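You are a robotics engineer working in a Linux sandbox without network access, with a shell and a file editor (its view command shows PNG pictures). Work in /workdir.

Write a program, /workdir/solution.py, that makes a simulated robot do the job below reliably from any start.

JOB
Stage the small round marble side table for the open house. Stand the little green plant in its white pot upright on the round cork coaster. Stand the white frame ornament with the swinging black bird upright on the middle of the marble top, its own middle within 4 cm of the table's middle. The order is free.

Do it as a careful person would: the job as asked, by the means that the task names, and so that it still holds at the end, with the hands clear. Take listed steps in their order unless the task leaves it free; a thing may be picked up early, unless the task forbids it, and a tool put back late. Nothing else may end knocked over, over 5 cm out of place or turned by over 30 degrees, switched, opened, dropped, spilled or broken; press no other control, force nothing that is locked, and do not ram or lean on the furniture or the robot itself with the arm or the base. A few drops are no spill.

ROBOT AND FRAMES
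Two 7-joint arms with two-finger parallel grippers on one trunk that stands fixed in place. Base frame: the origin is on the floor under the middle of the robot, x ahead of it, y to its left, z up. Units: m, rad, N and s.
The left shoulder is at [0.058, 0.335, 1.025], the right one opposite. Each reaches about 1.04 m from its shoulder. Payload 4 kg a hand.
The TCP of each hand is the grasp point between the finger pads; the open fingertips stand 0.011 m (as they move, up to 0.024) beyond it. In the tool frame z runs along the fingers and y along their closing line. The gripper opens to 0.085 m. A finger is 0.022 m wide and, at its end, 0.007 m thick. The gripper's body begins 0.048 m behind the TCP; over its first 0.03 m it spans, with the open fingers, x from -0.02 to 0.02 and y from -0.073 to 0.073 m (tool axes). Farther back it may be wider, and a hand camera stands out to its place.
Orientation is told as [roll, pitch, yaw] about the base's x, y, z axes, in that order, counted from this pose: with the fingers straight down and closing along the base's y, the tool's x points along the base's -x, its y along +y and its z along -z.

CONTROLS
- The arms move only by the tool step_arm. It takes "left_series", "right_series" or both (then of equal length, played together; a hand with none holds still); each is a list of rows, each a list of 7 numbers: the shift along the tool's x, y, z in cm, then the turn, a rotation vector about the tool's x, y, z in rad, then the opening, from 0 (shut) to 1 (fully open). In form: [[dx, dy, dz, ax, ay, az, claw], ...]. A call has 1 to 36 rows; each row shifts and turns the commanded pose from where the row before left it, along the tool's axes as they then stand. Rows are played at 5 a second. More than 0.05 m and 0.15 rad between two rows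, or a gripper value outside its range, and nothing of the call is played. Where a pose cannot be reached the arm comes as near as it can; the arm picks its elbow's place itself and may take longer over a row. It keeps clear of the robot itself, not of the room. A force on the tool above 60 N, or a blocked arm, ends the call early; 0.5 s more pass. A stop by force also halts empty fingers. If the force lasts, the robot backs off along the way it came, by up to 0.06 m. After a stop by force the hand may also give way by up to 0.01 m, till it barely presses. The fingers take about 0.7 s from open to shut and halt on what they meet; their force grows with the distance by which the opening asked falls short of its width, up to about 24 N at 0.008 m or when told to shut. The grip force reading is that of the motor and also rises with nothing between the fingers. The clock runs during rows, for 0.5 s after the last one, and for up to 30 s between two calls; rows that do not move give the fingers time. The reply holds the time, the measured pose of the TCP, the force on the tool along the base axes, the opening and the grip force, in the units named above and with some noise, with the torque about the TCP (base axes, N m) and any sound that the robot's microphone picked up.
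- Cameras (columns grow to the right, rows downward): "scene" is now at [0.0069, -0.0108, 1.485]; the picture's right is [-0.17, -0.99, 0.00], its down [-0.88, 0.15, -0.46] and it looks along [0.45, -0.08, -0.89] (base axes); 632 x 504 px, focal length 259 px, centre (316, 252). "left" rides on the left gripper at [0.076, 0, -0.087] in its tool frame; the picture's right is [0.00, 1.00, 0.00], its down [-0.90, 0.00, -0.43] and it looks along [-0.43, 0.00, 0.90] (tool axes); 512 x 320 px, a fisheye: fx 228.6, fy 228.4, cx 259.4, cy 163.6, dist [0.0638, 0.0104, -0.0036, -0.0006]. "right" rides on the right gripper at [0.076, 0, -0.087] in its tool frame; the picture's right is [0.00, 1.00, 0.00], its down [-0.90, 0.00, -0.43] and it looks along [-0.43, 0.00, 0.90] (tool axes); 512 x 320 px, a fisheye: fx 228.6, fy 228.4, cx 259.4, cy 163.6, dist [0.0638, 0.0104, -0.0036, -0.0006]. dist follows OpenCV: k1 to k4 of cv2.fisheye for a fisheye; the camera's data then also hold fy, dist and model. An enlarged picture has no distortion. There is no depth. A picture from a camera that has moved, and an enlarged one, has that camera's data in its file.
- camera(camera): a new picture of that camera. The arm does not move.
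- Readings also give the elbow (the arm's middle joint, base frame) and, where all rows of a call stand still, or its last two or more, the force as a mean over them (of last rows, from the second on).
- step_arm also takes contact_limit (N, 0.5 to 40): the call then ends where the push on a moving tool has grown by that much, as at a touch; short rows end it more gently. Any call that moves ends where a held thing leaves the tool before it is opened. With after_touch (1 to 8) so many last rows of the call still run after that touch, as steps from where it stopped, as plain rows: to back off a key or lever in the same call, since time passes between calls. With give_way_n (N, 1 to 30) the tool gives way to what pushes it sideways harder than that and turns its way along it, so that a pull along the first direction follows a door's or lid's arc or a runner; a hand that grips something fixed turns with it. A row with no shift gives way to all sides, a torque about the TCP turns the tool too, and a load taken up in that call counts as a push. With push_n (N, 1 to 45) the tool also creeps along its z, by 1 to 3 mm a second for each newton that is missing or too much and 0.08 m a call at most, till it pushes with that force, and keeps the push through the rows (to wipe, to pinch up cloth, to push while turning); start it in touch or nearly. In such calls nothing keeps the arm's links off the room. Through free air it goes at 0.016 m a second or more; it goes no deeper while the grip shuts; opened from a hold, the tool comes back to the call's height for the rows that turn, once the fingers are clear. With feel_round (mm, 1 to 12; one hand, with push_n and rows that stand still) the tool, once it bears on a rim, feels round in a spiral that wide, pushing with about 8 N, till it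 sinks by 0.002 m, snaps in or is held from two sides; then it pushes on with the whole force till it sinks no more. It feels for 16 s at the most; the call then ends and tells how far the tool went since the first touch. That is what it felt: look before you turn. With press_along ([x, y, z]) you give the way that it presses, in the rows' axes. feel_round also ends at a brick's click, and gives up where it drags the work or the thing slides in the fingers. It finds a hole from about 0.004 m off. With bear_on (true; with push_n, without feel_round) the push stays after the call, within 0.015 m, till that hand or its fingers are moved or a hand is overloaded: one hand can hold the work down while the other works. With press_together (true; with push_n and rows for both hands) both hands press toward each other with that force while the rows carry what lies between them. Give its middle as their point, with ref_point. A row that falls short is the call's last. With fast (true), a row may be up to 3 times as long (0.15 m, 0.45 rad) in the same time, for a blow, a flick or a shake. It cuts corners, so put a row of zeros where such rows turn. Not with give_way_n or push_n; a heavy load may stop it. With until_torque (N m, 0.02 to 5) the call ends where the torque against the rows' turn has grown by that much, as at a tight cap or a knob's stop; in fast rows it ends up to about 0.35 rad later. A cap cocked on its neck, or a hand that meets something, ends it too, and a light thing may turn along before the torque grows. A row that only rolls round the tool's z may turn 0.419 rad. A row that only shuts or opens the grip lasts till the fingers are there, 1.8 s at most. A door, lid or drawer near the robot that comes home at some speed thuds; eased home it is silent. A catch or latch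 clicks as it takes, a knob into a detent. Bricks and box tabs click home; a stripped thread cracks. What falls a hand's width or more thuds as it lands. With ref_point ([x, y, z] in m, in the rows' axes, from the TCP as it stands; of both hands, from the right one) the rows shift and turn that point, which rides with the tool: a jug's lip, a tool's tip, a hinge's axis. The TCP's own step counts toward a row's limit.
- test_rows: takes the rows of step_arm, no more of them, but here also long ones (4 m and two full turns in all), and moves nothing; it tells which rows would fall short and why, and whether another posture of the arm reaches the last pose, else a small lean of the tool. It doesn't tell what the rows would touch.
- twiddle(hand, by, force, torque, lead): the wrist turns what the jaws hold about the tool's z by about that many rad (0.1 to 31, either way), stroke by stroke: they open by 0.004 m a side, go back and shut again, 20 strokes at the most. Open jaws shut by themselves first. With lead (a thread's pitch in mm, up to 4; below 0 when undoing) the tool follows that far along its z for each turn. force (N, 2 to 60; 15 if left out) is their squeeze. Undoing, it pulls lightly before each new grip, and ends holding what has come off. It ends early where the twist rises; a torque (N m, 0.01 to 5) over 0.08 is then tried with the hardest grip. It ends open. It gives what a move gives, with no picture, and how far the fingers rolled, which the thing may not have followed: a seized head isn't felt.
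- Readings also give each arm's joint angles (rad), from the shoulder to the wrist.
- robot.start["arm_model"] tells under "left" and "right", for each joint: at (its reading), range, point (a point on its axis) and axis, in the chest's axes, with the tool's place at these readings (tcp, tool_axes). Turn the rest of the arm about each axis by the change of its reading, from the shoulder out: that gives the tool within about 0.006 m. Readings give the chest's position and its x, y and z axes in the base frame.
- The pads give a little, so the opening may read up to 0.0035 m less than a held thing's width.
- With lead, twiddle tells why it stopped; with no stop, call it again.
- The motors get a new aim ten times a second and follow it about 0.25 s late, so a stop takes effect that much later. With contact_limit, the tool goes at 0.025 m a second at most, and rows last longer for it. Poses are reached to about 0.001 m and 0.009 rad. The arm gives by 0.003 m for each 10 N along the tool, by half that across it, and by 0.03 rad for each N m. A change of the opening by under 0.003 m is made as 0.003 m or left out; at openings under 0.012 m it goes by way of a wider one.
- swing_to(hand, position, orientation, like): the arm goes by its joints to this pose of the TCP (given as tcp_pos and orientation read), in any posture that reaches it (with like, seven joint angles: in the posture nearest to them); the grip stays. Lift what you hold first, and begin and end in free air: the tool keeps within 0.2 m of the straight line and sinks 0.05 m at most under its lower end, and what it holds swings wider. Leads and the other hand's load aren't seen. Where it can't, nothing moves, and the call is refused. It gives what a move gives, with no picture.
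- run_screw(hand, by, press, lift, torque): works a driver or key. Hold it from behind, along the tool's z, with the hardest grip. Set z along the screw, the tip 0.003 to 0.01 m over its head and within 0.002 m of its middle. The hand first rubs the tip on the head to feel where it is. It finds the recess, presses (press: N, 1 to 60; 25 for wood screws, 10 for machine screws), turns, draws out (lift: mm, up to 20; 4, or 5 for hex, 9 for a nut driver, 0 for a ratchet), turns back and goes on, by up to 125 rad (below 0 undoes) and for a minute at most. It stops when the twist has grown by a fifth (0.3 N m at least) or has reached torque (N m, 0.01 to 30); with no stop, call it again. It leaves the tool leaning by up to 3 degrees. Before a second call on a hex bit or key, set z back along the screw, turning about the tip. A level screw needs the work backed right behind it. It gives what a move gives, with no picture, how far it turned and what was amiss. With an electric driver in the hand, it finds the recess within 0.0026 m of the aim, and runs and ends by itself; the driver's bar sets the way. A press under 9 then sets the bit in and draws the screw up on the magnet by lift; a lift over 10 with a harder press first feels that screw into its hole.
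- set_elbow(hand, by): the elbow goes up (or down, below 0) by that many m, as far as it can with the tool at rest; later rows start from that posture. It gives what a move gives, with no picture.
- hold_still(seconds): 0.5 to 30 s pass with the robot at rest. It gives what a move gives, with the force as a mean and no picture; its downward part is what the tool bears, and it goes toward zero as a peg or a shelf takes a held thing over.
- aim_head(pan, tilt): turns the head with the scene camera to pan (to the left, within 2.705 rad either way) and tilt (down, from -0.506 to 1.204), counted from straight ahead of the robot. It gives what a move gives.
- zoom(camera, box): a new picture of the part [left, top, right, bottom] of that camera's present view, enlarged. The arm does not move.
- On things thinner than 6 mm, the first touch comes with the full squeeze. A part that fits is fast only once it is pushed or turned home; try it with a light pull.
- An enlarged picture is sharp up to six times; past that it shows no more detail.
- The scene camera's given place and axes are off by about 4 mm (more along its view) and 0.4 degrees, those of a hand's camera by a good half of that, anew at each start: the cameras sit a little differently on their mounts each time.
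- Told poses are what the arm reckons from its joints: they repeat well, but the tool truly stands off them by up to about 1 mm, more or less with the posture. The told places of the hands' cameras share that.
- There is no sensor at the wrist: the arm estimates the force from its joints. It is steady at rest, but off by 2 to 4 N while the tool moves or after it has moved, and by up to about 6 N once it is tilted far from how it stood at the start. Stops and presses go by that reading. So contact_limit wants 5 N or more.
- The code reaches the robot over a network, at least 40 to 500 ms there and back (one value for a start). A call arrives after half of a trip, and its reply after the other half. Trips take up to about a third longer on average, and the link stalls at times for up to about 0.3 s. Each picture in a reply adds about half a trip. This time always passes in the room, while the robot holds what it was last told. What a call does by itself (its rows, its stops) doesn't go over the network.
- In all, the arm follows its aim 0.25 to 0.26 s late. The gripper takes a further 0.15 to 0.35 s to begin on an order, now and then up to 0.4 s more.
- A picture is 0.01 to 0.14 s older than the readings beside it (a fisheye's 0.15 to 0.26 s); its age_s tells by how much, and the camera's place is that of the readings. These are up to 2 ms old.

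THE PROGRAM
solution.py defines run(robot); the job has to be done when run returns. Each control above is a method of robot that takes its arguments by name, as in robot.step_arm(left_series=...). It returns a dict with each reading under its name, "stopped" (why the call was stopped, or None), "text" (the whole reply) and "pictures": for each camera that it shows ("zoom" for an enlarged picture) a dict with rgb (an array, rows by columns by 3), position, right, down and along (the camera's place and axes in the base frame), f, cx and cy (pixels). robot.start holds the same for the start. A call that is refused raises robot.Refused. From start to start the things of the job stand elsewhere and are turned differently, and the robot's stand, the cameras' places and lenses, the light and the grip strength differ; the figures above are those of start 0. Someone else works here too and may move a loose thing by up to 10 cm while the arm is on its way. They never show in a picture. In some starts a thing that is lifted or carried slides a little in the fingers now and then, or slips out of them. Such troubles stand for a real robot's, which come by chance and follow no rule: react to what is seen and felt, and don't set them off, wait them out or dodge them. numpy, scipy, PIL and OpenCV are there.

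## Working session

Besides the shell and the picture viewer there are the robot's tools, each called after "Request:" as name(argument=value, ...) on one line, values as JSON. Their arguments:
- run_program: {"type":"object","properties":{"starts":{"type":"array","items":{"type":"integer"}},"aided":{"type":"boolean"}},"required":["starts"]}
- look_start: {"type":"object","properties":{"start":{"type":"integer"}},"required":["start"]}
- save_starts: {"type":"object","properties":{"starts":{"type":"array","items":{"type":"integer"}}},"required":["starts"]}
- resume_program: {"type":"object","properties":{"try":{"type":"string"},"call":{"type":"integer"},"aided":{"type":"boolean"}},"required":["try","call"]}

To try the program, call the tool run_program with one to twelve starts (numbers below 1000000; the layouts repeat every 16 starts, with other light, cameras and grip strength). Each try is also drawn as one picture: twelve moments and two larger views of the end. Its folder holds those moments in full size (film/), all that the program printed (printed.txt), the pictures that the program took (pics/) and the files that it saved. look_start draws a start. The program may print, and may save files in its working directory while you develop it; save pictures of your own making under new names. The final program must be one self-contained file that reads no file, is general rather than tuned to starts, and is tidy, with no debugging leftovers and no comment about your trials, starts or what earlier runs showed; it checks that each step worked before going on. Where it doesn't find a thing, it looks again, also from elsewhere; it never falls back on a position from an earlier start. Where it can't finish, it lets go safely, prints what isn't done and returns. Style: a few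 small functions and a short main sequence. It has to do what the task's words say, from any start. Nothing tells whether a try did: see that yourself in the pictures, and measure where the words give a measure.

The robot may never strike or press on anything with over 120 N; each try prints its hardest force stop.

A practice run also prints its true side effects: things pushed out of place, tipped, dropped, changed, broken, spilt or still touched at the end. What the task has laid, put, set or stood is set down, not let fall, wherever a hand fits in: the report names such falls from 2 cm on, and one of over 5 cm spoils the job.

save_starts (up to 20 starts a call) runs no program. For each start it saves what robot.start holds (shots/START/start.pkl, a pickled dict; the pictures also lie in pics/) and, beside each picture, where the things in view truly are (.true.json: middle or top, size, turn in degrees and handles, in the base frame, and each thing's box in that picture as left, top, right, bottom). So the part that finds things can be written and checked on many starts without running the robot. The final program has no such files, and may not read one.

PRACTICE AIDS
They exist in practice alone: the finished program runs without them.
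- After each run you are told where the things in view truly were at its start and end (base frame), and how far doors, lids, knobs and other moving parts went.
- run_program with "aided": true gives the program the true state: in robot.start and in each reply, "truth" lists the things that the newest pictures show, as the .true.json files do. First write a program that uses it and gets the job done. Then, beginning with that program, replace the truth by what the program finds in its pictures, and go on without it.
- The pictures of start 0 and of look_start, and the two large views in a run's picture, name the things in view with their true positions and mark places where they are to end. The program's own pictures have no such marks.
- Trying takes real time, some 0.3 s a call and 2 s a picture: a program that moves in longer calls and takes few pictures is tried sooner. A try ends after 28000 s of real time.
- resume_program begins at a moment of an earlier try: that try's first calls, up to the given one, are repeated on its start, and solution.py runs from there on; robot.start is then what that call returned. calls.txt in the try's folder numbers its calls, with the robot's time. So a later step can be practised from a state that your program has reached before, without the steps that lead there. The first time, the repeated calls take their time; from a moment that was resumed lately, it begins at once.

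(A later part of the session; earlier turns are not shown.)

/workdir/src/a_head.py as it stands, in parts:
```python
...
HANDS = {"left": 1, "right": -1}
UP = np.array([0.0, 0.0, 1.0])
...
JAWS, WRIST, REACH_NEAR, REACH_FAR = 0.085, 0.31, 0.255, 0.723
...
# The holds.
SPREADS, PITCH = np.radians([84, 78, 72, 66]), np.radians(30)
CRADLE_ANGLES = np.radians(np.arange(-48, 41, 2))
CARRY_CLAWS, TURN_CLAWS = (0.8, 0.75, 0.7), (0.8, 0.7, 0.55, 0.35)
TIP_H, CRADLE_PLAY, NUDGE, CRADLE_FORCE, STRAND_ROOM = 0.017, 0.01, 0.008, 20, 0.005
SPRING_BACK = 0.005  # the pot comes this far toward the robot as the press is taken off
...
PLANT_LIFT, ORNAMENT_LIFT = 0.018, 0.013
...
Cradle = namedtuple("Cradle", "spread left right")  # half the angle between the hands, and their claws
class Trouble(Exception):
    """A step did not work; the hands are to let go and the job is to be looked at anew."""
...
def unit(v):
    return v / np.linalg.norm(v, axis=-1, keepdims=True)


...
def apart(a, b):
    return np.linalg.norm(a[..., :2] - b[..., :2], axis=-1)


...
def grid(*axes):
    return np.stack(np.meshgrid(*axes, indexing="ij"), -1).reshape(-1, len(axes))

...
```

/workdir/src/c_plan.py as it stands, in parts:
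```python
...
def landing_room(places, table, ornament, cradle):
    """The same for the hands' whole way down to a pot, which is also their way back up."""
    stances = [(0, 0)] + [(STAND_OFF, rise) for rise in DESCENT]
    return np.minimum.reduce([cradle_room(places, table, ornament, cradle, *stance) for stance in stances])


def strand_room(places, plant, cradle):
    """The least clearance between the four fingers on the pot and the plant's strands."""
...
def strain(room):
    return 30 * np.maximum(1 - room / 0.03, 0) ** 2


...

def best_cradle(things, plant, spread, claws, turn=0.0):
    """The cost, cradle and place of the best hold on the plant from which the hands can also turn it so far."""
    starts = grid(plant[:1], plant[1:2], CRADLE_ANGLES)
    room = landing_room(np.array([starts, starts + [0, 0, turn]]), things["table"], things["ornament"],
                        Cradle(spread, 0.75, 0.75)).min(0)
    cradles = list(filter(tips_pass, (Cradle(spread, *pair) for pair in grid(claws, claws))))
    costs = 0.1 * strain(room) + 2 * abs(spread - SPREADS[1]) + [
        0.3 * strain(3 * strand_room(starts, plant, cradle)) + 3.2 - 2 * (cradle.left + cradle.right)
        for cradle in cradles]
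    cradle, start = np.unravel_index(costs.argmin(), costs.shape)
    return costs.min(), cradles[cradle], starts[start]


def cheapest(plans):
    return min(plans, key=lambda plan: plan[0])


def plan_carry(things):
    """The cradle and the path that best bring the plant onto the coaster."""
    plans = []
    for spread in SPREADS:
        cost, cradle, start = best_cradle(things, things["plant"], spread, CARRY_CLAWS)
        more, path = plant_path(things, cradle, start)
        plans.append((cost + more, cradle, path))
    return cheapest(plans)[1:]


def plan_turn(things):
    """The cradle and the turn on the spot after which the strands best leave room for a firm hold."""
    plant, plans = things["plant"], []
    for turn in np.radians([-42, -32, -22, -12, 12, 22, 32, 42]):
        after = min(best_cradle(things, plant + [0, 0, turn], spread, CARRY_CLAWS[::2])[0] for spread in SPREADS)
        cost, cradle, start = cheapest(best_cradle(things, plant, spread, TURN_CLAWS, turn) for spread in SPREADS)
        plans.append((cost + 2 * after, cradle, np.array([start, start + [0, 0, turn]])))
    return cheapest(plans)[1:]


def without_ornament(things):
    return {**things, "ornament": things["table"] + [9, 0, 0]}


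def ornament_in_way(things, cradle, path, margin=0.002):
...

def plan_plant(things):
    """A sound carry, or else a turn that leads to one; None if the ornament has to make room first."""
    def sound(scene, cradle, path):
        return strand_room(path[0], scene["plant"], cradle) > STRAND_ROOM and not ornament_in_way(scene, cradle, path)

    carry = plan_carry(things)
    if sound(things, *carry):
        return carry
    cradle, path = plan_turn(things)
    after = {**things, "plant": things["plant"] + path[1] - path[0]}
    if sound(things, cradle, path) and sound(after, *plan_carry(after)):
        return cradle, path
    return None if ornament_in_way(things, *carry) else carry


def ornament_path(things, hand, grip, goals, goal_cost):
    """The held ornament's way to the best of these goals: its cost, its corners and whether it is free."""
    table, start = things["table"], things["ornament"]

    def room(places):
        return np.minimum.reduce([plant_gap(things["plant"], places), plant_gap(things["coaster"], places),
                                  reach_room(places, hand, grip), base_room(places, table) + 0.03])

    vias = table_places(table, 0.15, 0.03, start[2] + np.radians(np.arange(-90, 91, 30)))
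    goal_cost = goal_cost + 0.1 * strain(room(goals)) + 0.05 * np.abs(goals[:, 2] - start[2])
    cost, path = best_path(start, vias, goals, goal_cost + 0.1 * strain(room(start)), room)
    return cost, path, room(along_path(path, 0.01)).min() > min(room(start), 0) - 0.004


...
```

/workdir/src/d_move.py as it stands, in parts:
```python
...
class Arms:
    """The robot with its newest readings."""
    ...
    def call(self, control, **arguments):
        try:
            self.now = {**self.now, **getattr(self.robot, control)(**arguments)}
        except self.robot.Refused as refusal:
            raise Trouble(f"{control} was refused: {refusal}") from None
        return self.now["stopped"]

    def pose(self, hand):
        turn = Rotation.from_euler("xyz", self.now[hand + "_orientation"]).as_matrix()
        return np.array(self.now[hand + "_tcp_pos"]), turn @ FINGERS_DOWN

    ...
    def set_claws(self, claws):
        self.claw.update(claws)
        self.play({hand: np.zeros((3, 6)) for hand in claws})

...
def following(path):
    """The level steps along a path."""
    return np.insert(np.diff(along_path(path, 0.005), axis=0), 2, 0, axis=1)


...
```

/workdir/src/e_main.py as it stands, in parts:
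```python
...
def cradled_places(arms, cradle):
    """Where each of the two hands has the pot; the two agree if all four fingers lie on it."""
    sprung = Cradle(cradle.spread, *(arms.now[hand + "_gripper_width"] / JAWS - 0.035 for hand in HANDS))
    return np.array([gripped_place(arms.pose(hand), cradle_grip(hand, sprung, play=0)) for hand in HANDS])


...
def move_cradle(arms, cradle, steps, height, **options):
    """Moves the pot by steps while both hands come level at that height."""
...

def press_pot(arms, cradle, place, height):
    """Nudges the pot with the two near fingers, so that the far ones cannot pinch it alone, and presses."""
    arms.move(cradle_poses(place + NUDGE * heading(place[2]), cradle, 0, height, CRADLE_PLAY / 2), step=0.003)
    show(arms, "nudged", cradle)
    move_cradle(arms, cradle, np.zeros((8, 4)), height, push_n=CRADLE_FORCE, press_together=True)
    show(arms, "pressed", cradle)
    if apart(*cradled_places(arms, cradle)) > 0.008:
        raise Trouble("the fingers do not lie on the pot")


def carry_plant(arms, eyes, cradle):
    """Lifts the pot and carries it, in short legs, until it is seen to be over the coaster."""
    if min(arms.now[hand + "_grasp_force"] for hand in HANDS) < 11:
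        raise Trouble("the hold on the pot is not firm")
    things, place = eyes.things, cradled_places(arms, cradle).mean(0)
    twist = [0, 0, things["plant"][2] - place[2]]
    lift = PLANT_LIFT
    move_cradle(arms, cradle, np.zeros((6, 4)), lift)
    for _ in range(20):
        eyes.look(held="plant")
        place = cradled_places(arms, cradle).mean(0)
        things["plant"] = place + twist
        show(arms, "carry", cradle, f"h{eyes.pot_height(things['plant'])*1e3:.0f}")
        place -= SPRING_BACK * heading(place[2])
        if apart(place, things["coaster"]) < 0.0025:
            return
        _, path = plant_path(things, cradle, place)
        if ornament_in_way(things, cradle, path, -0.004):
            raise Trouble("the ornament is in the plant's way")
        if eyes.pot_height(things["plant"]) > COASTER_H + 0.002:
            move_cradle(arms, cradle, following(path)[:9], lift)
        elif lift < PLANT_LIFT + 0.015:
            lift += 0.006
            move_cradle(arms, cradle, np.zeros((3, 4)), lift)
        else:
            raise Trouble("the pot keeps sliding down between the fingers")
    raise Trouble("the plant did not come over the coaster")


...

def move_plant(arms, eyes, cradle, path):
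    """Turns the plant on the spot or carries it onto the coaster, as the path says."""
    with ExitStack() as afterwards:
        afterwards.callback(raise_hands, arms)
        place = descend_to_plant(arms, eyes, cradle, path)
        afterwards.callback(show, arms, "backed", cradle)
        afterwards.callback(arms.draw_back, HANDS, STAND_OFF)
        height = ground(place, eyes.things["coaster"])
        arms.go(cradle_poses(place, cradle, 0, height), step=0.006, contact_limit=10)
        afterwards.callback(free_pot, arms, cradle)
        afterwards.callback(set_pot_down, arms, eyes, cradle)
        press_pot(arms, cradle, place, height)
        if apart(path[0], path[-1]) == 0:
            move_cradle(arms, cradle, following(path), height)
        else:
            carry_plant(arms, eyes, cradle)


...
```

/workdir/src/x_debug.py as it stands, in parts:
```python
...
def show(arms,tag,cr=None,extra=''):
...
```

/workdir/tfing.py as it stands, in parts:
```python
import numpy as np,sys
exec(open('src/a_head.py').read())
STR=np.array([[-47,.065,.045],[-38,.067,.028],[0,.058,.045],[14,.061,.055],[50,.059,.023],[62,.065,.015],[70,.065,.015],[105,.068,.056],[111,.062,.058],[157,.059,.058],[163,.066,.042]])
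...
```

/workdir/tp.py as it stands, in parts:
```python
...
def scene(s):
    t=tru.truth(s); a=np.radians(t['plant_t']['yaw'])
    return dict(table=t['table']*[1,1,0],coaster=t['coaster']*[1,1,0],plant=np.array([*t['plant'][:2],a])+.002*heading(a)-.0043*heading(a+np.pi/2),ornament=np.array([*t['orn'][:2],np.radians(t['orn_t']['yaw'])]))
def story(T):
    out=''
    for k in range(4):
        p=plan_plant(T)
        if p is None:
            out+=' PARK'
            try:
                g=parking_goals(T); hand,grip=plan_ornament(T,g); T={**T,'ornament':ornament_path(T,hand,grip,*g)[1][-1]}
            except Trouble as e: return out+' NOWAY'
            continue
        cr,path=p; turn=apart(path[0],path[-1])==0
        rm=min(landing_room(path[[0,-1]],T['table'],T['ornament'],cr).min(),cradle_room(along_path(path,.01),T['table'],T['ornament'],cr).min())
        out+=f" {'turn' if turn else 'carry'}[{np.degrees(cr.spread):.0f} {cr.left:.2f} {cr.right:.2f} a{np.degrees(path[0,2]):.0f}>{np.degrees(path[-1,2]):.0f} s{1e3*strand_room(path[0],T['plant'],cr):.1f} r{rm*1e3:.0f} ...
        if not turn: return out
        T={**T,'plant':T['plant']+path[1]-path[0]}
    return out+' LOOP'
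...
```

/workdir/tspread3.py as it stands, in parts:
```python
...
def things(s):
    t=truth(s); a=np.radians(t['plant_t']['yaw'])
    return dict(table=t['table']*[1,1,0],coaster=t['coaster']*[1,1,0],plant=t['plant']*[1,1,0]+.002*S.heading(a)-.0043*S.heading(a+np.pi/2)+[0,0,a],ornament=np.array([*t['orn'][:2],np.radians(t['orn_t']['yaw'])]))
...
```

Request:
run_program(starts=[112,116,133,115,147,144,148,139], aided=true)

```text
start 112: the program ran to its end; ended at 222 s after 142 calls; force stops 0; side effects: none; picture: runs/034_start112/film.png
truly, at the start (base frame, m): potted succulent middle [0.486, 0.114, 0.605], turned -45.0 degrees; coaster top [0.527, -0.054, 0.536], turned 35.0 degrees; swing ornament middle [0.637, 0.065, 0.659], turned 46.0 degrees; marble side table top [0.569, -0.006, 0.53], turned -45.0 degrees; bird swing middle [0.638, 0.064, 0.634], turned to -1.9 degrees (shut -70.0, open 70.0); coaster middle [0.527, -0.054, 0.533], turned 35.0 degrees; marble side table middle [0.569, -0.006, 0.265], turned -45.0 degrees
truly, at the end (base frame, m): potted succulent middle [0.531, -0.047, 0.611], turned -34.0 degrees; swing ornament middle [0.595, 0.017, 0.659], turned -39.0 degrees; marble side table top [0.569, -0.006, 0.53], turned -45.0 degrees; bird swing middle [0.595, 0.016, 0.634], turned to -2.0 degrees (shut -70.0, open 70.0); coaster middle [0.527, -0.054, 0.533], turned 35.0 degrees
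truly, parts that move: bird swing turns from -70 (shut) to 70 (open) degrees: -1.9 at the start, -4.2 to -1.3 on the way, -2 at the end
plan [1.26 0.8  0.8 ] [ 6. 16. 12.] 0.0101
nudged 56s g5 d-1,2 z0 t0 y-45 F1,0 w0.80,0.80 f5,4 e-42,163  
pressed 58s g1 d-0,-0 z0 t0 y-43 F20,21 w0.83,0.83 f21,19 e-34,161  
set 93s g2 d-0,-0 z6 t0 y-36 F20,20 w0.83,0.83 f20,19 e5,-1  
backed 100s g88 d16,5 z6 t0 y-33 F0,0 w0.90,0.90 f1,3 e3,2  
oslip 142s tcp-bar [ 0. -3. 17.] z0 t1 bird-2.5 w10.5 f[-3.0, 0.0, 3.1] off104  
Looking again: the ornament has slid down in the fingers.
Done: the plant stands on the middle of the coaster.
Done: the ornament stands on the middle of the table.
END plant 4 ornament 35

start 116: the program ran to its end; ended at 1023 s after 514 calls; force stops 0; side effects: none; picture: runs/034_start116/film.png
truly, at the start (base frame, m): potted succulent middle [0.737, 0.05, 0.605], turned 48.0 degrees; coaster top [0.636, -0.075, 0.536], turned -32.0 degrees; swing ornament middle [0.805, -0.081, 0.659], turned -143.0 degrees; marble side table top [0.681, -0.033, 0.53], turned -45.0 degrees; bird swing middle [0.804, -0.081, 0.634], turned to -1.9 degrees (shut -70.0, open 70.0); coaster middle [0.636, -0.075, 0.533], turned -32.0 degrees; marble side table middle [0.681, -0.033, 0.265], turned -45.0 degrees
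truly, at the end (base frame, m): potted succulent middle [0.796, 0.045, 0.605], turned 37.0 degrees; coaster top [0.636, -0.075, 0.536], turned -32.0 degrees; swing ornament middle [0.818, -0.09, 0.659], turned -116.0 degrees; marble side table top [0.681, -0.033, 0.53], turned -45.0 degrees; bird swing middle [0.817, -0.09, 0.634], turned to -1.7 degrees (shut -70.0, open 70.0); coaster middle [0.636, -0.075, 0.533], turned -32.0 degrees
truly, parts that move: bird swing turns from -70 (shut) to 70 (open) degrees: -1.9 at the start, -2.4 to -0.5 on the way, -1.7 at the end
plan [1.15 0.7  0.8 ] [-14.  -8. -14.] 0.0053
nudged 67s g7 d-1,-1 z0 t0 y48 F0,0 w0.70,0.80 f5,1 e119,119  
pressed 70s g1 d0,-1 z1 t1 y49 F8,20 w0.74,0.84 f17,19 e129,122  
set 72s g1 d-1,-0 z1 t1 y49 F20,21 w0.73,0.84 f18,19 e128,123  
backed 80s g76 d26,-3 z0 t0 y46 F0,0 w0.90,1.00 f6,1 e121,119  
Looking again: the hold on the pot is not firm.
PARK
plan [1.15 0.7  0.35] [  0. -12.] 0.0089
nudged 199s g10 d-2,-1 z0 t0 y46 F0,0 w0.71,0.35 f1,2 e131,116  
pressed 202s g2 d1,0 z0 t0 y47 F22,4 w0.75,0.37 f19,20 e145,121  
set 206s g2 d1,-1 z0 t0 y36 F20,6 w0.73,0.38 f20,20 e140,122  
backed 213s g93 d20,-7 z0 t0 y33 F0,0 w0.80,0.35 f4,2 e140,120  
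plan [1.15 0.8  0.7 ] [-2. -8. -2.] 0.0064
nudged 268s g5 d-0,-1 z0 t0 y36 F0,0 w0.80,0.70 f3,2 e151,118  
pressed 271s g2 d1,-0 z0 t0 y36 F9,21 w0.85,0.74 f18,20 e163,120  
set 273s g2 d1,-0 z0 t0 y36 F9,21 w0.85,0.73 f18,19 e163,120  
backed 279s g83 d24,-3 z0 t0 y37 F0,0 w0.91,0.80 f5,2 e164,118  
Looking again: the hold on the pot is not firm.
PARK
oslip 327s tcp-bar [-4. -2. 17.] z0 t0 bird-0.5 w10.4 f[-1.9, 0.4, 2.6] off149  
Looking again: the ornament has slid down in the fingers.
PARK
PARK
PARK
PARK
PARK
PARK
PARK
PARK
PARK
PARK
PARK
Not done: the plant is not seen on the middle of the coaster.
Not done: the ornament is not seen on the middle of the table.
END plant 202 ornament 148

start 133: the program ran to its end; ended at 203 s after 113 calls; force stops 0; side effects: none; picture: runs/034_start133/film.png
truly, at the start (base frame, m): potted succulent middle [0.665, 0.242, 0.605], turned 128.0 degrees; coaster top [0.567, 0.102, 0.536], turned 68.0 degrees; swing ornament middle [0.782, 0.143, 0.659], turned 41.0 degrees; marble side table top [0.654, 0.142, 0.53], turned -45.0 degrees; coaster middle [0.567, 0.102, 0.533], turned 68.0 degrees; bird swing middle [0.783, 0.142, 0.634], turned to -1.9 degrees (shut -70.0, open 70.0)
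truly, at the end (base frame, m): potted succulent middle [0.56, 0.097, 0.611], turned 120.0 degrees; swing ornament middle [0.667, 0.148, 0.659], turned 113.0 degrees; marble side table top [0.654, 0.142, 0.53], turned -45.0 degrees; bird swing middle [0.666, 0.148, 0.634], turned to -1.4 degrees (shut -70.0, open 70.0); coaster middle [0.566, 0.102, 0.533], turned 68.0 degrees
truly, parts that move: bird swing turns from -70 (shut) to 70 (open) degrees: -1.9 at the start, -1.9 to -1 on the way, -1.4 at the end
plan [1.26 0.8  0.7 ] [-4. -8. -4.] 0.0055
nudged 71s g5 d-1,-1 z0 t0 y128 F1,1 w0.80,0.70 f3,2 e108,142  
pressed 73s g2 d-0,-0 z0 t1 y128 F21,21 w0.83,0.72 f19,21 e116,147  
set 113s g2 d-0,2 z7 t2 y123 F22,20 w0.84,0.72 f23,24 e6,-1  
backed 121s g93 d13,-4 z6 t0 y120 F0,0 w1.00,0.80 f3,3 e-3,-1  
Done: the plant stands on the middle of the coaster.
Done: the ornament stands on the middle of the table.
END plant 3 ornament 14

start 115: the program ran to its end; ended at 192 s after 111 calls; force stops 0; side effects: none; picture: runs/034_start115/film.png
truly, at the start (base frame, m): potted succulent middle [0.718, 0.231, 0.605], turned 155.0 degrees; coaster top [0.659, 0.061, 0.536], turned -45.0 degrees; swing ornament middle [0.878, 0.137, 0.659], turned 36.0 degrees; marble side table top [0.754, 0.172, 0.53], turned -45.0 degrees; coaster middle [0.659, 0.061, 0.533], turned -45.0 degrees; bird swing middle [0.879, 0.137, 0.634], turned to -1.9 degrees (shut -70.0, open 70.0)
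truly, at the end (base frame, m): potted succulent middle [0.663, 0.054, 0.611], turned 153.0 degrees; swing ornament middle [0.759, 0.169, 0.659], turned -1.0 degrees; marble side table top [0.754, 0.172, 0.53], turned -45.0 degrees; bird swing middle [0.759, 0.168, 0.634], turned to -1.9 degrees (shut -70.0, open 70.0); coaster middle [0.659, 0.061, 0.533], turned -45.0 degrees
truly, parts that move: bird swing turns from -70 (shut) to 70 (open) degrees: -1.9 at the start, -1.9 to 0.5 on the way, -1.9 at the end
plan [1.15 0.7  0.8 ] [-12.  -8. -12.] 0.0042
nudged 74s g8 d-1,1 z0 t0 y155 F0,1 w0.70,0.80 f2,7 e69,177  
pressed 76s g2 d0,-1 z0 t0 y154 F18,17 w0.72,0.84 f19,22 e74,179  
set 113s g2 d0,1 z6 t1 y156 F17,17 w0.72,0.83 f18,20 e5,-0  
backed 120s g94 d20,-1 z6 t0 y153 F0,0 w0.71,0.91 f1,4 e4,-2  
Done: the plant stands on the middle of the coaster.
Done: the ornament stands on the middle of the table.
END plant 5 ornament 6

start 147: the program ran to its end; ended at 359 s after 183 calls; force stops 0; side effects: none; picture: runs/034_start147/film.png
truly, at the start (base frame, m): potted succulent middle [0.718, 0.231, 0.605], turned 155.0 degrees; coaster top [0.659, 0.061, 0.536], turned -45.0 degrees; swing ornament middle [0.878, 0.138, 0.659], turned 36.0 degrees; marble side table top [0.754, 0.172, 0.53], turned -45.0 degrees; coaster middle [0.659, 0.061, 0.533], turned -45.0 degrees; bird swing middle [0.879, 0.137, 0.634], turned to -1.9 degrees (shut -70.0, open 70.0); marble side table middle [0.754, 0.172, 0.265], turned -45.0 degrees
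truly, at the end (base frame, m): potted succulent middle [0.662, 0.055, 0.611], turned 130.0 degrees; swing ornament middle [0.756, 0.169, 0.659], turned -1.0 degrees; marble side table top [0.754, 0.172, 0.53], turned -45.0 degrees; bird swing middle [0.756, 0.169, 0.634], turned to -1.6 degrees (shut -70.0, open 70.0); coaster middle [0.658, 0.061, 0.533], turned -46.0 degrees
truly, parts that move: bird swing turns from -70 (shut) to 70 (open) degrees: -1.9 at the start, -1.9 to -0.9 on the way, -1.6 at the end
plan [1.15 0.8  0.35] [ 12. -10.] 0.006
nudged 82s g7 d-1,-1 z0 t0 y156 F1,0 w0.81,0.35 f3,2 e66,174  
pressed 85s g2 d0,0 z0 t1 y156 F22,9 w0.83,0.33 f18,21 e75,178  
set 89s g2 d-1,-1 z1 t1 y135 F18,7 w0.82,0.33 f23,22 e67,181  
backed 96s g75 d17,-8 z0 t0 y130 F0,0 w1.00,0.45 f3,1 e59,179  
plan [1.26 0.8  0.7 ] [-4.  4. -4.] 0.0055
nudged 150s g6 d-1,0 z0 t0 y132 F0,0 w0.81,0.70 f2,3 e68,175  
pressed 152s g2 d0,-0 z0 t0 y130 F18,5 w0.83,0.72 f20,21 e75,179  
set 155s g3 d-0,0 z0 t0 y129 F20,16 w0.82,0.75 f21,21 e75,179  
backed 163s g103 d13,-0 z0 t0 y124 F0,0 w0.90,0.80 f1,2 e68,177  
Looking again: the hold on the pot is not firm.
plan [1.26 0.8  0.7 ] [-8.  4. -8.] 0.0042
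nudged 218s g7 d-1,0 z0 t0 y125 F1,0 w0.81,0.71 f2,4 e76,176  
pressed 220s g2 d-1,-0 z0 t1 y124 F20,21 w0.83,0.72 f19,22 e81,180  
set 269s g2 d-1,1 z6 t1 y128 F19,20 w0.83,0.72 f20,20 e6,-1  
backed 277s g101 d15,-4 z6 t0 y130 F0,0 w0.91,0.70 f3,3 e6,-2  
Done: the plant stands on the middle of the coaster.
Done: the ornament stands on the middle of the table.
END plant 6 ornament 4

start 144: the program ran to its end; ended at 487 s after 275 calls; force stops 0; side effects: none; picture: runs/034_start144/film.png
truly, at the start (base frame, m): potted succulent middle [0.486, 0.114, 0.605], turned -45.0 degrees; coaster top [0.527, -0.054, 0.536], turned 35.0 degrees; swing ornament middle [0.637, 0.064, 0.659], turned 46.0 degrees; marble side table top [0.569, -0.007, 0.53], turned -45.0 degrees; bird swing middle [0.638, 0.064, 0.634], turned to -1.9 degrees (shut -70.0, open 70.0); coaster middle [0.527, -0.054, 0.533], turned 35.0 degrees
truly, at the end (base frame, m): potted succulent middle [0.537, -0.054, 0.611], turned -41.0 degrees; swing ornament middle [0.586, 0.022, 0.659], turned 144.0 degrees; marble side table top [0.569, -0.007, 0.53], turned -45.0 degrees; bird swing middle [0.586, 0.022, 0.634], turned to -1.7 degrees (shut -70.0, open 70.0); coaster middle [0.537, -0.057, 0.533], turned 35.0 degrees
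truly, parts that move: bird swing turns from -70 (shut) to 70 (open) degrees: -1.9 at the start, -1.9 to -0.3 on the way, -1.7 at the end
plan [1.26 0.8  0.8 ] [ 6.  4. 15.] 0.0101
nudged 60s g6 d-1,1 z0 t0 y-45 F1,1 w0.80,0.80 f2,2 e-39,165  
pressed 62s g4 d1,-1 z0 t0 y-47 F18,18 w0.83,0.83 f18,21 e-30,164  
STOP 72s g3 d-4,-1 z11 t7 y-42 F3,13 w0.79,0.84 f6,7 e-35,117  row 9 (left hand): the held thing left the t
STOP 73s g3 d-4,0 z7 t7 y-42 F1,11 w0.78,0.80 f3,4 e-34,119  row 1 (left hand): the held thing left the t
backed 77s g92 d17,-1 z0 t0 y-47 F0,0 w0.81,0.80 f1,1 e-29,118  
Looking again: the hands lost their hold on the pot.
plan [1.26 0.8  0.8 ] [ 4. 16. 13.] 0.0108
nudged 126s g8 d-1,1 z0 t0 y-47 F0,0 w0.81,0.80 f3,3 e-27,119  
pressed 128s g3 d1,-1 z0 t0 y-47 F21,19 w0.84,0.83 f19,21 e-19,118  
STOP 143s g2 d0,2 z15 t4 y-41 F5,16 w0.79,0.84 f6,7 e-39,32  row 9 (left hand): the held thing left the t
set 145s g2 d-0,0 z5 t2 y-41 F5,17 w0.79,0.84 f7,7 e-39,31  
backed 150s g100 d10,10 z5 t8 y-47 F0,0 w0.81,0.80 f0,3 e-44,43  
Looking again: the hands lost their hold on the pot.
plan [1.36 0.35 0.7 ] [ 2. 14.] 0.011
nudged 202s g8 d-0,2 z4 t6 y-40 F0,1 w0.35,0.71 f3,3 e-41,48  
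pressed 204s g3 d-3,3 z4 t7 y-39 F0,17 w0.35,0.72 f20,21 e-43,49  
set 208s g3 d-4,2 z4 t7 y-27 F2,16 w0.36,0.72 f18,21 e-46,49  
backed 215s g94 d7,6 z3 t6 y-26 F0,0 w0.35,0.80 f1,2 e-49,50  
PARK
plan [1.36 0.75 0.8 ] [18.  7. -3.] 0.0089
nudged 339s g5 d-1,2 z3 t6 y-22 F0,1 w0.76,0.81 f1,3 e-48,58  
pressed 341s g2 d-2,4 z3 t6 y-23 F21,21 w0.78,0.83 f20,20 e-45,61  
set 361s g2 d1,3 z8 t4 y-43 F19,22 w0.78,0.83 f19,20 e3,7  
backed 368s g95 d9,-2 z6 t0 y-41 F0,0 w0.75,0.90 f2,3 e-1,-2  
oslip 408s tcp-bar [-2. -4. 12.] z0 t1 bird-0.9 w10.1 f[-0.3, 1.5, -1.7] off119  
Looking again: the ornament has slid down in the fingers.
Done: the plant stands on the middle of the coaster.
Done: the ornament stands on the middle of the table.
END plant 2 ornament 34

start 148: the program ran to its end; ended at 182 s after 114 calls; force stops 0; side effects: none; picture: runs/034_start148/film.png
truly, at the start (base frame, m): potted succulent middle [0.737, 0.05, 0.605], turned 48.0 degrees; coaster top [0.636, -0.075, 0.536], turned -32.0 degrees; swing ornament middle [0.805, -0.081, 0.659], turned -143.0 degrees; marble side table top [0.681, -0.033, 0.53], turned -45.0 degrees; coaster middle [0.636, -0.075, 0.533], turned -32.0 degrees; bird swing middle [0.804, -0.081, 0.634], turned to -1.9 degrees (shut -70.0, open 70.0); marble side table middle [0.681, -0.033, 0.265], turned -45.0 degrees
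truly, at the end (base frame, m): potted succulent middle [0.633, -0.075, 0.611], turned 52.0 degrees; swing ornament middle [0.707, -0.016, 0.659], turned -56.0 degrees; bird swing middle [0.708, -0.016, 0.634], turned to -1.3 degrees (shut -70.0, open 70.0); coaster middle [0.635, -0.075, 0.533], turned -32.0 degrees
truly, parts that move: bird swing turns from -70 (shut) to 70 (open) degrees: -1.9 at the start, -2.4 to -1.3 on the way, -1.3 at the end
plan [1.15 0.7  0.8 ] [-14.  -8. -14.] 0.0053
nudged 62s g8 d-0,1 z0 t0 y49 F0,0 w0.70,0.81 f5,1 e118,122  
pressed 64s g2 d0,-1 z0 t0 y49 F18,19 w0.72,0.83 f21,19 e127,123  
set 103s g2 d1,0 z6 t0 y54 F18,19 w0.72,0.82 f23,22 e11,-1  
backed 110s g81 d24,-2 z6 t0 y52 F0,0 w0.90,1.00 f2,1 e3,-1  
Done: the plant stands on the middle of the coaster.
Done: the ornament stands on the middle of the table.
END plant 3 ornament 31

start 139: the program ran to its end; ended at 234 s after 135 calls; force stops 0; side effects: none; picture: runs/034_start139/film.png
truly, at the start (base frame, m): potted succulent middle [0.562, 0.203, 0.605], turned 73.0 degrees; coaster top [0.479, 0.045, 0.536], turned -45.0 degrees; swing ornament middle [0.653, 0.02, 0.659], turned -138.0 degrees; marble side table top [0.613, 0.106, 0.53], turned -45.0 degrees; bird swing middle [0.652, 0.02, 0.634], turned to -1.9 degrees (shut -70.0, open 70.0); coaster middle [0.479, 0.045, 0.533], turned -45.0 degrees
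truly, at the end (base frame, m): potted succulent middle [0.482, 0.044, 0.611], turned 67.0 degrees; swing ornament middle [0.616, 0.112, 0.659], turned -101.0 degrees; marble side table top [0.613, 0.106, 0.53], turned -45.0 degrees; bird swing middle [0.615, 0.111, 0.634], turned to -1.7 degrees (shut -70.0, open 70.0); coaster middle [0.479, 0.045, 0.533], turned -45.0 degrees
truly, parts that move: bird swing turns from -70 (shut) to 70 (open) degrees: -1.9 at the start, -3.3 to -1.3 on the way, -1.7 at the end
plan [1.15 0.75 0.75] [8. 4. 2.] 0.0058
nudged 66s g7 d0,-1 z0 t0 y74 F0,0 w0.76,0.76 f4,5 e96,161  
pressed 68s g1 d1,1 z0 t0 y73 F20,20 w0.81,0.78 f20,21 e106,166  
set 103s g2 d1,0 z6 t1 y66 F20,22 w0.81,0.76 f26,28 e9,1  
backed 109s g85 d19,1 z6 t0 y67 F0,0 w0.75,0.76 f4,4 e8,-1  
oslip 151s tcp-bar [-2.  1. 13.] z0 t1 bird-1.9 w9.9 f[3.3, -2.9, 0.8] off91  
Looking again: the ornament has slid down in the fingers.
Done: the plant stands on the middle of the coaster.
Done: the ornament stands on the middle of the table.
END plant 8 ornament 7
```

```bash
cd /workdir; for r in 034_start116 034_start147 033_start112 033_start133; do echo $r; grep -n "press_together" runs/$r/calls.txt | cut -c1-200 | head -5; done; head -3 runs/034_start116/calls.txt | cut -c1-200; cat src/e_probe2.py | head -30
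```

```text
034_start116
034_start147
033_start112
033_start133
1 1.3 s aim_head
2 1.6 s camera
3 3.6 s step_arm

import pickle
LAST={}
def truth(arms):
    t=arms.now.get('truth') or []
    for x in (t['things'] if isinstance(t,dict) else t):
        n=x['name']
        if n=='marble side table': LAST['table']=np.array([*(x.get('top') or x['centre'])[:2],0])
        if n=='potted succulent':
            a=np.radians(x['yaw']); LAST['plant']=np.array([*x['centre'][:2],0])+.002*heading(a)-.0043*heading(a+np.pi/2); LAST['pt']=x
        if n=='swing ornament': LAST['ornament']=np.array([*x['centre'][:2],np.radians(x['yaw'])]); LAST['ot']=x
    return dict(LAST)
def lookout(hand,table):
    way=heading(-HANDS[hand]*np.radians(78))
    return on_table(table,.33)-.25*way, tool_axes(way*np.cos(.5)-UP*np.sin(.5),UP)
def side(place,ang,r,h,pitch=PITCH):
    way=heading(np.radians(ang)); return on_table(place,h)-r*way, tool_axes(way*np.cos(pitch)-UP*np.sin(pitch),UP)
def run(robot):
    arms=Arms(robot); t=truth(arms); out=[]
    try:
        arms.go({h:(arms.pose(h)[0]*[1,1,0]+.97*UP,arms.pose(h)[1]) for h in HANDS})
        for h in HANDS:
            p,a=lookout(h,t['table']); arms.swing(h,(p+.09*UP,a),SIDE_POSTURE)
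        arms.go({h:lookout(h,t['table']) for h in HANDS})
        arms.call('aim_head',pan=float(np.arctan2(t['table'][1],t['table'][0])),tilt=float(np.arctan2(.9,t['table'][0])))
        robot.camera(camera='scene')
        arms.set_claws(HANDS,0.); t=truth(arms)
        first=True; P45=np.radians(45); home=t['plant']
        def at(p,h,r,z): # upper corner of the tip at radius r, height z
            q,a=side(p,A[h],r,z,P45); return q-.024*a[:,2]-.011*a[:,0],a
```

```bash
cd /workdir; for r in "034_start116 70" "034_start147 152" "033_start112 136" "033_start112 397" "033_start133 70"; do set -- $r; echo $1; awk -v t=$2 '$2>t-3 && $2<t+2' runs/$1/calls.txt; done
cat > src/e_probe3.py <<'E'

def run(robot):
    arms=Arms(robot); r=arms.now
    cl=[min((.7,.75,.8),key=lambda c:abs(r[h+'_gripper_width']/JAWS-.03-c)) for h in HANDS]
    z=[arms.pose(h)[1][:,2]*[1,1,0] for h in HANDS]; sp=np.arccos(unit(z[0])@unit(z[1]))/2
    cr=Cradle(np.radians(6*round(np.degrees(sp)/6)),*cl); print(cr); arms.claw.update(left=cl[0],right=cl[1])
    show(arms,'start',cr)
    arms.call('hold_still',seconds=1); show(arms,'wait',cr)
    for d in (.04,.08):
        arms.set_claws({h:c-d for h,c in zip(HANDS,cl)}); show(arms,'closed',cr)
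    try:
        move_cradle(arms,cr,np.zeros((6,4)),PLANT_LIFT); show(arms,'lifted',cr)
        for k in range(2):
            move_cradle(arms,cr,np.tile([-.003,.003,0,0],(9,1))*(1-2*k),PLANT_LIFT); show(arms,'moved',cr)
        move_cradle(arms,cr,np.zeros((6,4)),-.002); show(arms,'down',cr)
    except Trouble as e: print(e)
E
cd src; cat a_head.py c_plan.py d_move.py b_see.py e_main.py x_debug.py e_probe3.py > ../solution.py
```

```text
034_start116
39 69.7 s step_arm
40 71.8 s step_arm
034_start147
72 150.1 s step_arm
73 152.5 s step_arm
033_start112
89 134.1 s step_arm
90 136.3 s step_arm
033_start112
249 394.8 s step_arm
250 397.0 s step_arm
251 398.8 s step_arm
033_start133
37 68.1 s step_arm
38 70.5 s step_arm
```

Request:
resume_program(try="034_start116", call=39, aided=true)

```text
start 116: the program ran to its end; ended at 77 s after 4 calls; force stops 0; side effects: succulent is still touched; picture: runs/035_start116/film.png
truly, at the start (base frame, m): potted succulent middle [0.737, 0.05, 0.605], turned 48.0 degrees; coaster top [0.636, -0.075, 0.536], turned -32.0 degrees; swing ornament middle [0.805, -0.081, 0.659], turned -143.0 degrees; marble side table top [0.681, -0.033, 0.53], turned -45.0 degrees; bird swing middle [0.804, -0.081, 0.634], turned to -1.9 degrees (shut -70.0, open 70.0); coaster middle [0.636, -0.075, 0.533], turned -32.0 degrees; marble side table middle [0.681, -0.033, 0.265], turned -45.0 degrees
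truly, at the end (base frame, m): potted succulent middle [0.757, 0.045, 0.617], turned 56.0 degrees; coaster top [0.636, -0.075, 0.536], turned -32.0 degrees; swing ornament middle [0.805, -0.081, 0.659], turned -143.0 degrees; marble side table top [0.681, -0.033, 0.53], turned -45.0 degrees; marble side table middle [0.681, -0.033, 0.265], turned -45.0 degrees; bird swing middle [0.805, -0.081, 0.634], turned to -1.9 degrees (shut -70.0, open 70.0); coaster middle [0.636, -0.075, 0.533], turned -32.0 degrees
truly, parts that move: bird swing turns from -70 (shut) to 70 (open) degrees: -1.9 at the start, -1.9 to -1.9 on the way, -1.9 at the end
Cradle(spread=np.float64(1.1519173063162575), left=0.7, right=0.8)
start 70s g1 d0,-1 z1 t1 y49 F7,20 w0.74,0.84 f17,19 e129,122  
wait 72s g1 d-0,-1 z1 t1 y49 F20,20 w0.73,0.84 f19,19 e128,122  
closed 73s g1 d-0,-1 z1 t1 y49 F21,20 w0.73,0.84 f19,19 e128,122  
closed 74s g1 d-1,-1 z1 t1 y49 F20,20 w0.73,0.84 f19,19 e128,122  
STOP 77s g2 d-4,0 z12 t6 y56 F2,22 w0.64,0.85 f4,3 e126,119  row 6 (left hand): the held thing left the t
the hands lost their hold on the pot
```

Request:
resume_program(try="033_start133", call=38, aided=true)

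```text
start 133: the program ran to its end; ended at 85 s after 7 calls; force stops 0; side effects: succulent is still touched; picture: runs/036_start133/film.png
truly, at the start (base frame, m): potted succulent middle [0.665, 0.242, 0.605], turned 128.0 degrees; coaster top [0.567, 0.102, 0.536], turned 68.0 degrees; swing ornament middle [0.782, 0.143, 0.659], turned 41.0 degrees; marble side table top [0.654, 0.142, 0.53], turned -45.0 degrees; coaster middle [0.567, 0.102, 0.533], turned 68.0 degrees; bird swing middle [0.783, 0.142, 0.634], turned to -1.9 degrees (shut -70.0, open 70.0)
truly, at the end (base frame, m): potted succulent middle [0.674, 0.246, 0.605], turned 129.0 degrees; coaster top [0.567, 0.102, 0.536], turned 68.0 degrees; swing ornament middle [0.782, 0.143, 0.659], turned 41.0 degrees; marble side table top [0.654, 0.142, 0.53], turned -45.0 degrees; marble side table middle [0.654, 0.142, 0.265], turned -45.0 degrees; coaster middle [0.567, 0.102, 0.533], turned 68.0 degrees; bird swing middle [0.783, 0.142, 0.634], turned to -1.9 degrees (shut -70.0, open 70.0)
truly, parts that move: bird swing turns from -70 (shut) to 70 (open) degrees: -1.9 at the start, -1.9 to -1.9 on the way, -1.9 at the end
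Cradle(spread=np.float64(1.2566370614359172), left=0.8, right=0.7)
start 70s g2 d0,0 z0 t0 y128 F20,6 w0.83,0.72 f18,21 e108,147  
wait 72s g2 d0,0 z0 t1 y128 F20,5 w0.83,0.72 f18,21 e108,147  
closed 74s g2 d-0,-0 z0 t1 y128 F42,21 w0.83,0.70 f19,23 e108,147  
closed 76s g2 d-0,-1 z0 t1 y129 F42,21 w0.83,0.66 f19,22 e109,148  
lifted 78s g2 d-0,-2 z16 t2 y129 F41,21 w0.83,0.66 f19,20 e109,147  
moved 80s g1 d-1,-2 z18 t2 y129 F41,21 w0.83,0.66 f18,19 e81,174  
moved 83s g1 d0,-1 z19 t1 y129 F41,20 w0.83,0.66 f18,19 e109,147  
down 85s g1 d0,0 z0 t0 y129 F40,20 w0.83,0.66 f18,19 e109,148
```

Request:
resume_program(try="034_start147", call=73, aided=true)

```text
start 147: the program ran to its end; ended at 167 s after 7 calls; force stops 0; side effects: succulent is still touched; picture: runs/037_start147/film.png
truly, at the start (base frame, m): potted succulent middle [0.718, 0.231, 0.605], turned 155.0 degrees; coaster top [0.659, 0.061, 0.536], turned -45.0 degrees; swing ornament middle [0.878, 0.138, 0.659], turned 36.0 degrees; marble side table top [0.754, 0.172, 0.53], turned -45.0 degrees; coaster middle [0.659, 0.061, 0.533], turned -45.0 degrees; bird swing middle [0.879, 0.137, 0.634], turned to -1.9 degrees (shut -70.0, open 70.0); marble side table middle [0.754, 0.172, 0.265], turned -45.0 degrees
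truly, at the end (base frame, m): potted succulent middle [0.733, 0.238, 0.605], turned 131.0 degrees; coaster top [0.659, 0.061, 0.536], turned -45.0 degrees; swing ornament middle [0.878, 0.138, 0.659], turned 36.0 degrees; marble side table top [0.754, 0.172, 0.53], turned -45.0 degrees; marble side table middle [0.754, 0.172, 0.265], turned -45.0 degrees; coaster middle [0.659, 0.061, 0.533], turned -45.0 degrees; bird swing middle [0.879, 0.137, 0.634], turned to -1.9 degrees (shut -70.0, open 70.0)
truly, parts that move: bird swing turns from -70 (shut) to 70 (open) degrees: -1.9 at the start, -1.9 to -1.9 on the way, -1.9 at the end
Cradle(spread=np.float64(1.2566370614359172), left=0.8, right=0.7)
start 152s g2 d0,0 z0 t0 y130 F18,5 w0.83,0.72 f20,21 e75,179  
wait 154s g2 d0,0 z0 t0 y130 F18,5 w0.83,0.72 f20,21 e75,179  
closed 156s g3 d-0,0 z0 t0 y130 F24,17 w0.83,0.71 f20,22 e75,180  
closed 158s g2 d0,1 z0 t0 y131 F39,25 w0.83,0.69 f20,21 e76,181  
lifted 160s g2 d-0,-0 z15 t1 y131 F39,24 w0.83,0.69 f19,20 e75,180  
moved 162s g2 d-0,-1 z17 t1 y131 F39,23 w0.83,0.68 f20,21 e49,207  
moved 165s g2 d0,-0 z17 t1 y131 F39,23 w0.83,0.68 f19,19 e76,180  
down 167s g2 d0,0 z0 t0 y131 F39,22 w0.83,0.68 f20,22 e76,181
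```

Request:
resume_program(try="033_start112", call=250, aided=true)

```text
start 112: the program ran to its end; ended at 411 s after 7 calls; force stops 0; side effects: succulent is still touched; picture: runs/038_start112/film.png
truly, at the start (base frame, m): potted succulent middle [0.486, 0.114, 0.605], turned -45.0 degrees; coaster top [0.527, -0.054, 0.536], turned 35.0 degrees; swing ornament middle [0.637, 0.065, 0.659], turned 46.0 degrees; marble side table top [0.569, -0.006, 0.53], turned -45.0 degrees; bird swing middle [0.638, 0.064, 0.634], turned to -1.9 degrees (shut -70.0, open 70.0); coaster middle [0.527, -0.054, 0.533], turned 35.0 degrees; marble side table middle [0.569, -0.006, 0.265], turned -45.0 degrees
truly, at the end (base frame, m): potted succulent middle [0.488, 0.025, 0.605], turned -57.0 degrees; coaster top [0.532, -0.061, 0.536], turned 33.0 degrees; swing ornament middle [0.637, 0.065, 0.659], turned 46.0 degrees; marble side table top [0.569, -0.006, 0.53], turned -45.0 degrees; coaster middle [0.532, -0.061, 0.533], turned 33.0 degrees; marble side table middle [0.569, -0.006, 0.265], turned -45.0 degrees; bird swing middle [0.638, 0.065, 0.634], turned to -1.8 degrees (shut -70.0, open 70.0)
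truly, parts that move: bird swing turns from -70 (shut) to 70 (open) degrees: -1.9 at the start, -1.9 to -1.8 on the way, -1.8 at the end
Cradle(spread=np.float64(1.1519173063162575), left=0.7, right=0.8)
start 397s g3 d3,0 z0 t0 y-56 F7,8 w0.72,0.83 f19,18 e-46,82  
wait 399s g3 d3,0 z0 t0 y-56 F7,8 w0.72,0.83 f19,18 e-46,82  
closed 400s g1 d1,-0 z0 t0 y-57 F19,18 w0.70,0.80 f23,21 e-47,82  
closed 402s g1 d0,-0 z0 t0 y-57 F22,24 w0.68,0.78 f23,25 e-47,82  
lifted 404s g2 d1,-1 z16 t0 y-57 F22,24 w0.68,0.78 f24,24 e-47,82  
moved 407s g2 d0,-0 z18 t0 y-57 F22,24 w0.68,0.78 f24,24 e-75,109  
moved 409s g2 d1,0 z18 t0 y-57 F22,24 w0.68,0.78 f26,23 e-47,82  
down 411s g1 d0,-0 z0 t0 y-57 F22,23 w0.68,0.78 f24,23 e-47,82
```

```bash
cd /workdir; python - <<'E'
p='src/e_main.py'; s=open(p).read()
old=s[s.index("def press_pot("):s.index("def carry_plant")]
new='''def is_firm(arms):
    return min(arms.now[hand + "_grasp_force"] for hand in HANDS) > 11


def press_pot(arms, cradle, height):
    """Presses the hands together on the pot, then narrows the claws until all four fingers bear on it."""
    move_cradle(arms, cradle, np.zeros((8, 4)), height, push_n=CRADLE_FORCE, press_together=True)
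    show(arms, "pressed", cradle)
    for _ in range(3):
        arms.set_claws({hand: arms.claw[hand] - 0.04 for hand in HANDS})
        show(arms, "closed", cradle)
        if is_firm(arms):
            break
    if apart(*cradled_places(arms, cradle)) > 0.008:
        raise Trouble("the fingers do not lie on the pot")


'''
s=s.replace(old,new)
s=s.replace("press_pot(arms, cradle, place, height)","press_pot(arms, cradle, height)")
s=s.replace('''    if min(arms.now[hand + "_grasp_force"] for hand in HANDS) < 11:
''','''    if not is_firm(arms):
''')
s=s.replace('''def move_plant(arms, eyes, cradle, path):
    """Turns the plant on the spot or carries it onto the coaster, as the path says."""''','''def move_plant(arms, eyes, cradle, path):
    """Carries the plant onto the coaster, or only shifts it on the marble if the path ends elsewhere."""''')
s=s.replace('''        if apart(path[0], path[-1]) == 0:
            move_cradle(arms, cradle, following(path), height)
        else:
            carry_plant(arms, eyes, cradle)
''','''        if len(path) == 2:
            move_cradle(arms, cradle, following(path), height)
        else:
            carry_plant(arms, eyes, cradle)
''')
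open(p,'w').write(s)
p='src/a_head.py'; s=open(p).read()
s=s.replace("TIP_H, CRADLE_PLAY, NUDGE, CRADLE_FORCE, STRAND_ROOM = 0.017, 0.01, 0.008, 20, 0.005","TIP_H, CRADLE_PLAY, CRADLE_FORCE, STRAND_ROOM = 0.017, 0.01, 20, 0.005")
s=s.replace("SPREADS, PITCH = np.radians([84, 78, 72, 66]), np.radians(30)","CARRY_SPREADS, SHIFT_SPREADS, PITCH = np.radians([84, 78, 72, 66]), np.radians([78, 72, 66, 60]), np.radians(30)")
s=s.replace("TURN_CLAWS","SHIFT_CLAWS")
open(p,'w').write(s)
p='src/c_plan.py'; s=open(p).read()
old=s[s.index("def best_cradle("):s.index("def cheapest")]
new='''def best_cradle(things, plant, spread, claws, shift=(0, 0, 0)):
    """The cost, cradle and place of the best hold on the plant from which the hands can also shift it so far."""
    starts = grid(plant[:1], plant[1:2], CRADLE_ANGLES)
    room = landing_room(np.array([starts, starts + shift]), things["table"], things["ornament"],
                        Cradle(spread, 0.75, 0.75)).min(0)
    cradles = list(filter(tips_pass, (Cradle(spread, *pair) for pair in grid(claws, claws))))
    costs = 0.1 * strain(room) + 2 * abs(spread - CARRY_SPREADS[1]) + [
        0.3 * strain(3 * strand_room(starts, plant, cradle)) + 3.2 - 2 * (cradle.left + cradle.right)
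        for cradle in cradles]
    cradle, start = np.unravel_index(costs.argmin(), costs.shape)
    return costs.min(), cradles[cradle], starts[start]


'''
s=s.replace(old,new)
s=s.replace("    for spread in SPREADS:\n        cost, cradle, start = best_cradle(things, things","    for spread in CARRY_SPREADS:\n        cost, cradle, start = best_cradle(things, things")
old=s[s.index("def plan_turn("):s.index("def without_ornament")]
new='''def plan_shift(things):
    """The cradle and the short slide and turn on the marble after which the plant is best held for the carry."""
    plant, coaster, plans = things["plant"], things["coaster"], []
    slide = np.clip(apart(plant, coaster) - 0.11, 0, 0.04) * unit((coaster - plant) * [1, 1, 0])
    for share, turn in grid([0, 1], np.radians([-42, -32, -22, -12, 0, 12, 22, 32, 42])):
        shift = share * slide + turn * UP
        after = min(best_cradle(things, plant + shift, spread, CARRY_CLAWS[::2])[0] for spread in CARRY_SPREADS)
        cost, cradle, start = cheapest(best_cradle(things, plant, spread, SHIFT_CLAWS, shift)
                                       for spread in SHIFT_SPREADS)
        plans.append((cost + 2 * after + 0.3 * share, cradle, np.array([start, start + shift])))
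    return cheapest(plans)[1:]


'''
s=s.replace(old,new)
old=s[s.index("def plan_plant("):s.index("def ornament_path")]
new='''def is_sound(things, cradle, path):
    return (strand_room(path[0], things["plant"], cradle) > STRAND_ROOM and not ornament_in_way(things, cradle, path)
            and landing_room(path[0], things["table"], things["ornament"], cradle) > -0.005)


def plan_plant(things):
    """A sound carry, or else a shift that leads toward one; None if the ornament has to make room first."""
    carry = plan_carry(things)
    if is_sound(things, *carry):
        return carry
    cradle, path = plan_shift(things)
    after = {**things, "plant": things["plant"] + path[1] - path[0]}
    if is_sound(things, cradle, path) and (apart(*path) > 0.02 or is_sound(after, *plan_carry(after))):
        return cradle, path
    return None if ornament_in_way(things, *carry) else carry


'''
s=s.replace(old,new)
open(p,'w').write(s)
p='tp.py'; s=open(p).read()
s=s.replace("turn=apart(path[0],path[-1])==0","turn=len(path)==2").replace("'turn' if turn else","'shift%.0f'%(1e3*apart(*path)) if turn else").replace("range(4)","range(5)")
open(p,'w').write(s)
E
cat > tp7.py <<'E'
exec(open('tp.py').read().split("if __name__")[0])
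for s,dx,dy,dyaw in [(4,46,-37,0),(4,59,-5,-11),(4,20,-2,-2),(3,42,-54,0),(3,58,-32,0),(15,58,-32,0),(6,29,41,0),(6,17,52,0),(3,20,30,0),(5,40,30,0),(13,50,30,0),(13,60,0,0)]:
    T=scene(s); T['plant']=T['plant']+[dx/1e3,dy/1e3,np.radians(dyaw)]; print(s,dx,dy,story(T),flush=True)
E
(python tp.py > a.txt & python tp7.py > b.txt; wait); cat a.txt b.txt
```

```text
0  carry[72 0.80 0.80 a6>12 s10.1 r18] 1.4s
1  carry[78 0.80 0.75 a4>4 s10.1 r43] 1.4s
2  carry[78 0.80 0.80 a-4>-1 s9.0 r38] 1.3s
3  shift40[60 0.80 0.55 a-20>22 s5.5 r3] carry[78 0.70 0.80 a-2>-8 s9.9 r27] 10.8s
4  carry[66 0.70 0.80 a-14>-14 s5.3 r18] 1.3s
5  carry[72 0.80 0.70 a-4>-4 s5.2 r24] 1.3s
6  carry[72 0.70 0.75 a14>-19 s7.3 r10] 1.3s
7  shift0[60 0.80 0.55 a14>-28 s10.1 r42] carry[78 0.80 0.80 a-10>-13 s9.3 r28] 11.5s
8  carry[72 0.80 0.80 a4>-11 s7.9 r15] 1.2s
9  carry[78 0.80 0.70 a0>-9 s10.5 r25] 1.2s
10  carry[78 0.75 0.80 a0>0 s8.8 r20] 1.3s
11  carry[66 0.80 0.70 a8>2 s5.2 r29] 1.3s
12  carry[72 0.80 0.80 a6>-12 s10.1 r5] 1.2s
13  carry[78 0.70 0.80 a-8>-8 s7.5 r23] 1.3s
14  carry[78 0.80 0.75 a0>-9 s9.9 r-0] 1.2s
15  shift0[60 0.80 0.35 a-22>-44 s12.6 r31] carry[78 0.80 0.75 a-16>-13 s9.0 r31] 11.5s
4 46 -37  PARK NOWAY
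4 59 -5  PARK shift40[60 0.80 0.35 a-6>-18 s5.6 r2] carry[66 0.80 0.70 a-10>-10 s6.4 r13]
4 20 -2  shift40[60 0.55 0.80 a-14>-14 s7.3 r19] carry[66 0.70 0.80 a-16>-16 s5.3 r14]
3 42 -54  carry[66 0.70 0.80 a-12>-12 s4.0 r-8]
3 58 -32  carry[66 0.70 0.80 a-10>-10 s2.1 r-17]
15 58 -32  shift40[60 0.80 0.35 a-32>-10 s8.6 r8] shift40[60 0.70 0.55 a-40>-18 s6.6 r30] carry[78 0.80 0.80 a-28>-13 s8.0 r27]
6 29 41  shift40[60 0.80 0.35 a-10>-22 s7.9 r26] carry[72 0.70 0.75 a2>-19 s7.3 r10]
6 17 52  shift40[60 0.80 0.35 a-10>-22 s7.9 r29] carry[72 0.70 0.75 a2>-19 s7.3 r10]
3 20 30  carry[66 0.70 0.80 a-10>-10 s2.1 r-3]
5 40 30  shift40[72 0.80 0.55 a-6>-6 s7.1 r3] shift40[72 0.80 0.55 a-8>-8 s8.0 r18] carry[72 0.80 0.70 a-4>-4 s5.2 r24]
13 50 30  shift40[66 0.35 0.70 a-6>-6 s8.2 r26] carry[72 0.70 0.80 a-12>-12 s5.9 r9]
13 60 0  shift40[66 0.55 0.80 a-10>-10 s5.1 r13] carry[72 0.70 0.80 a-12>-12 s5.9 r4]
```

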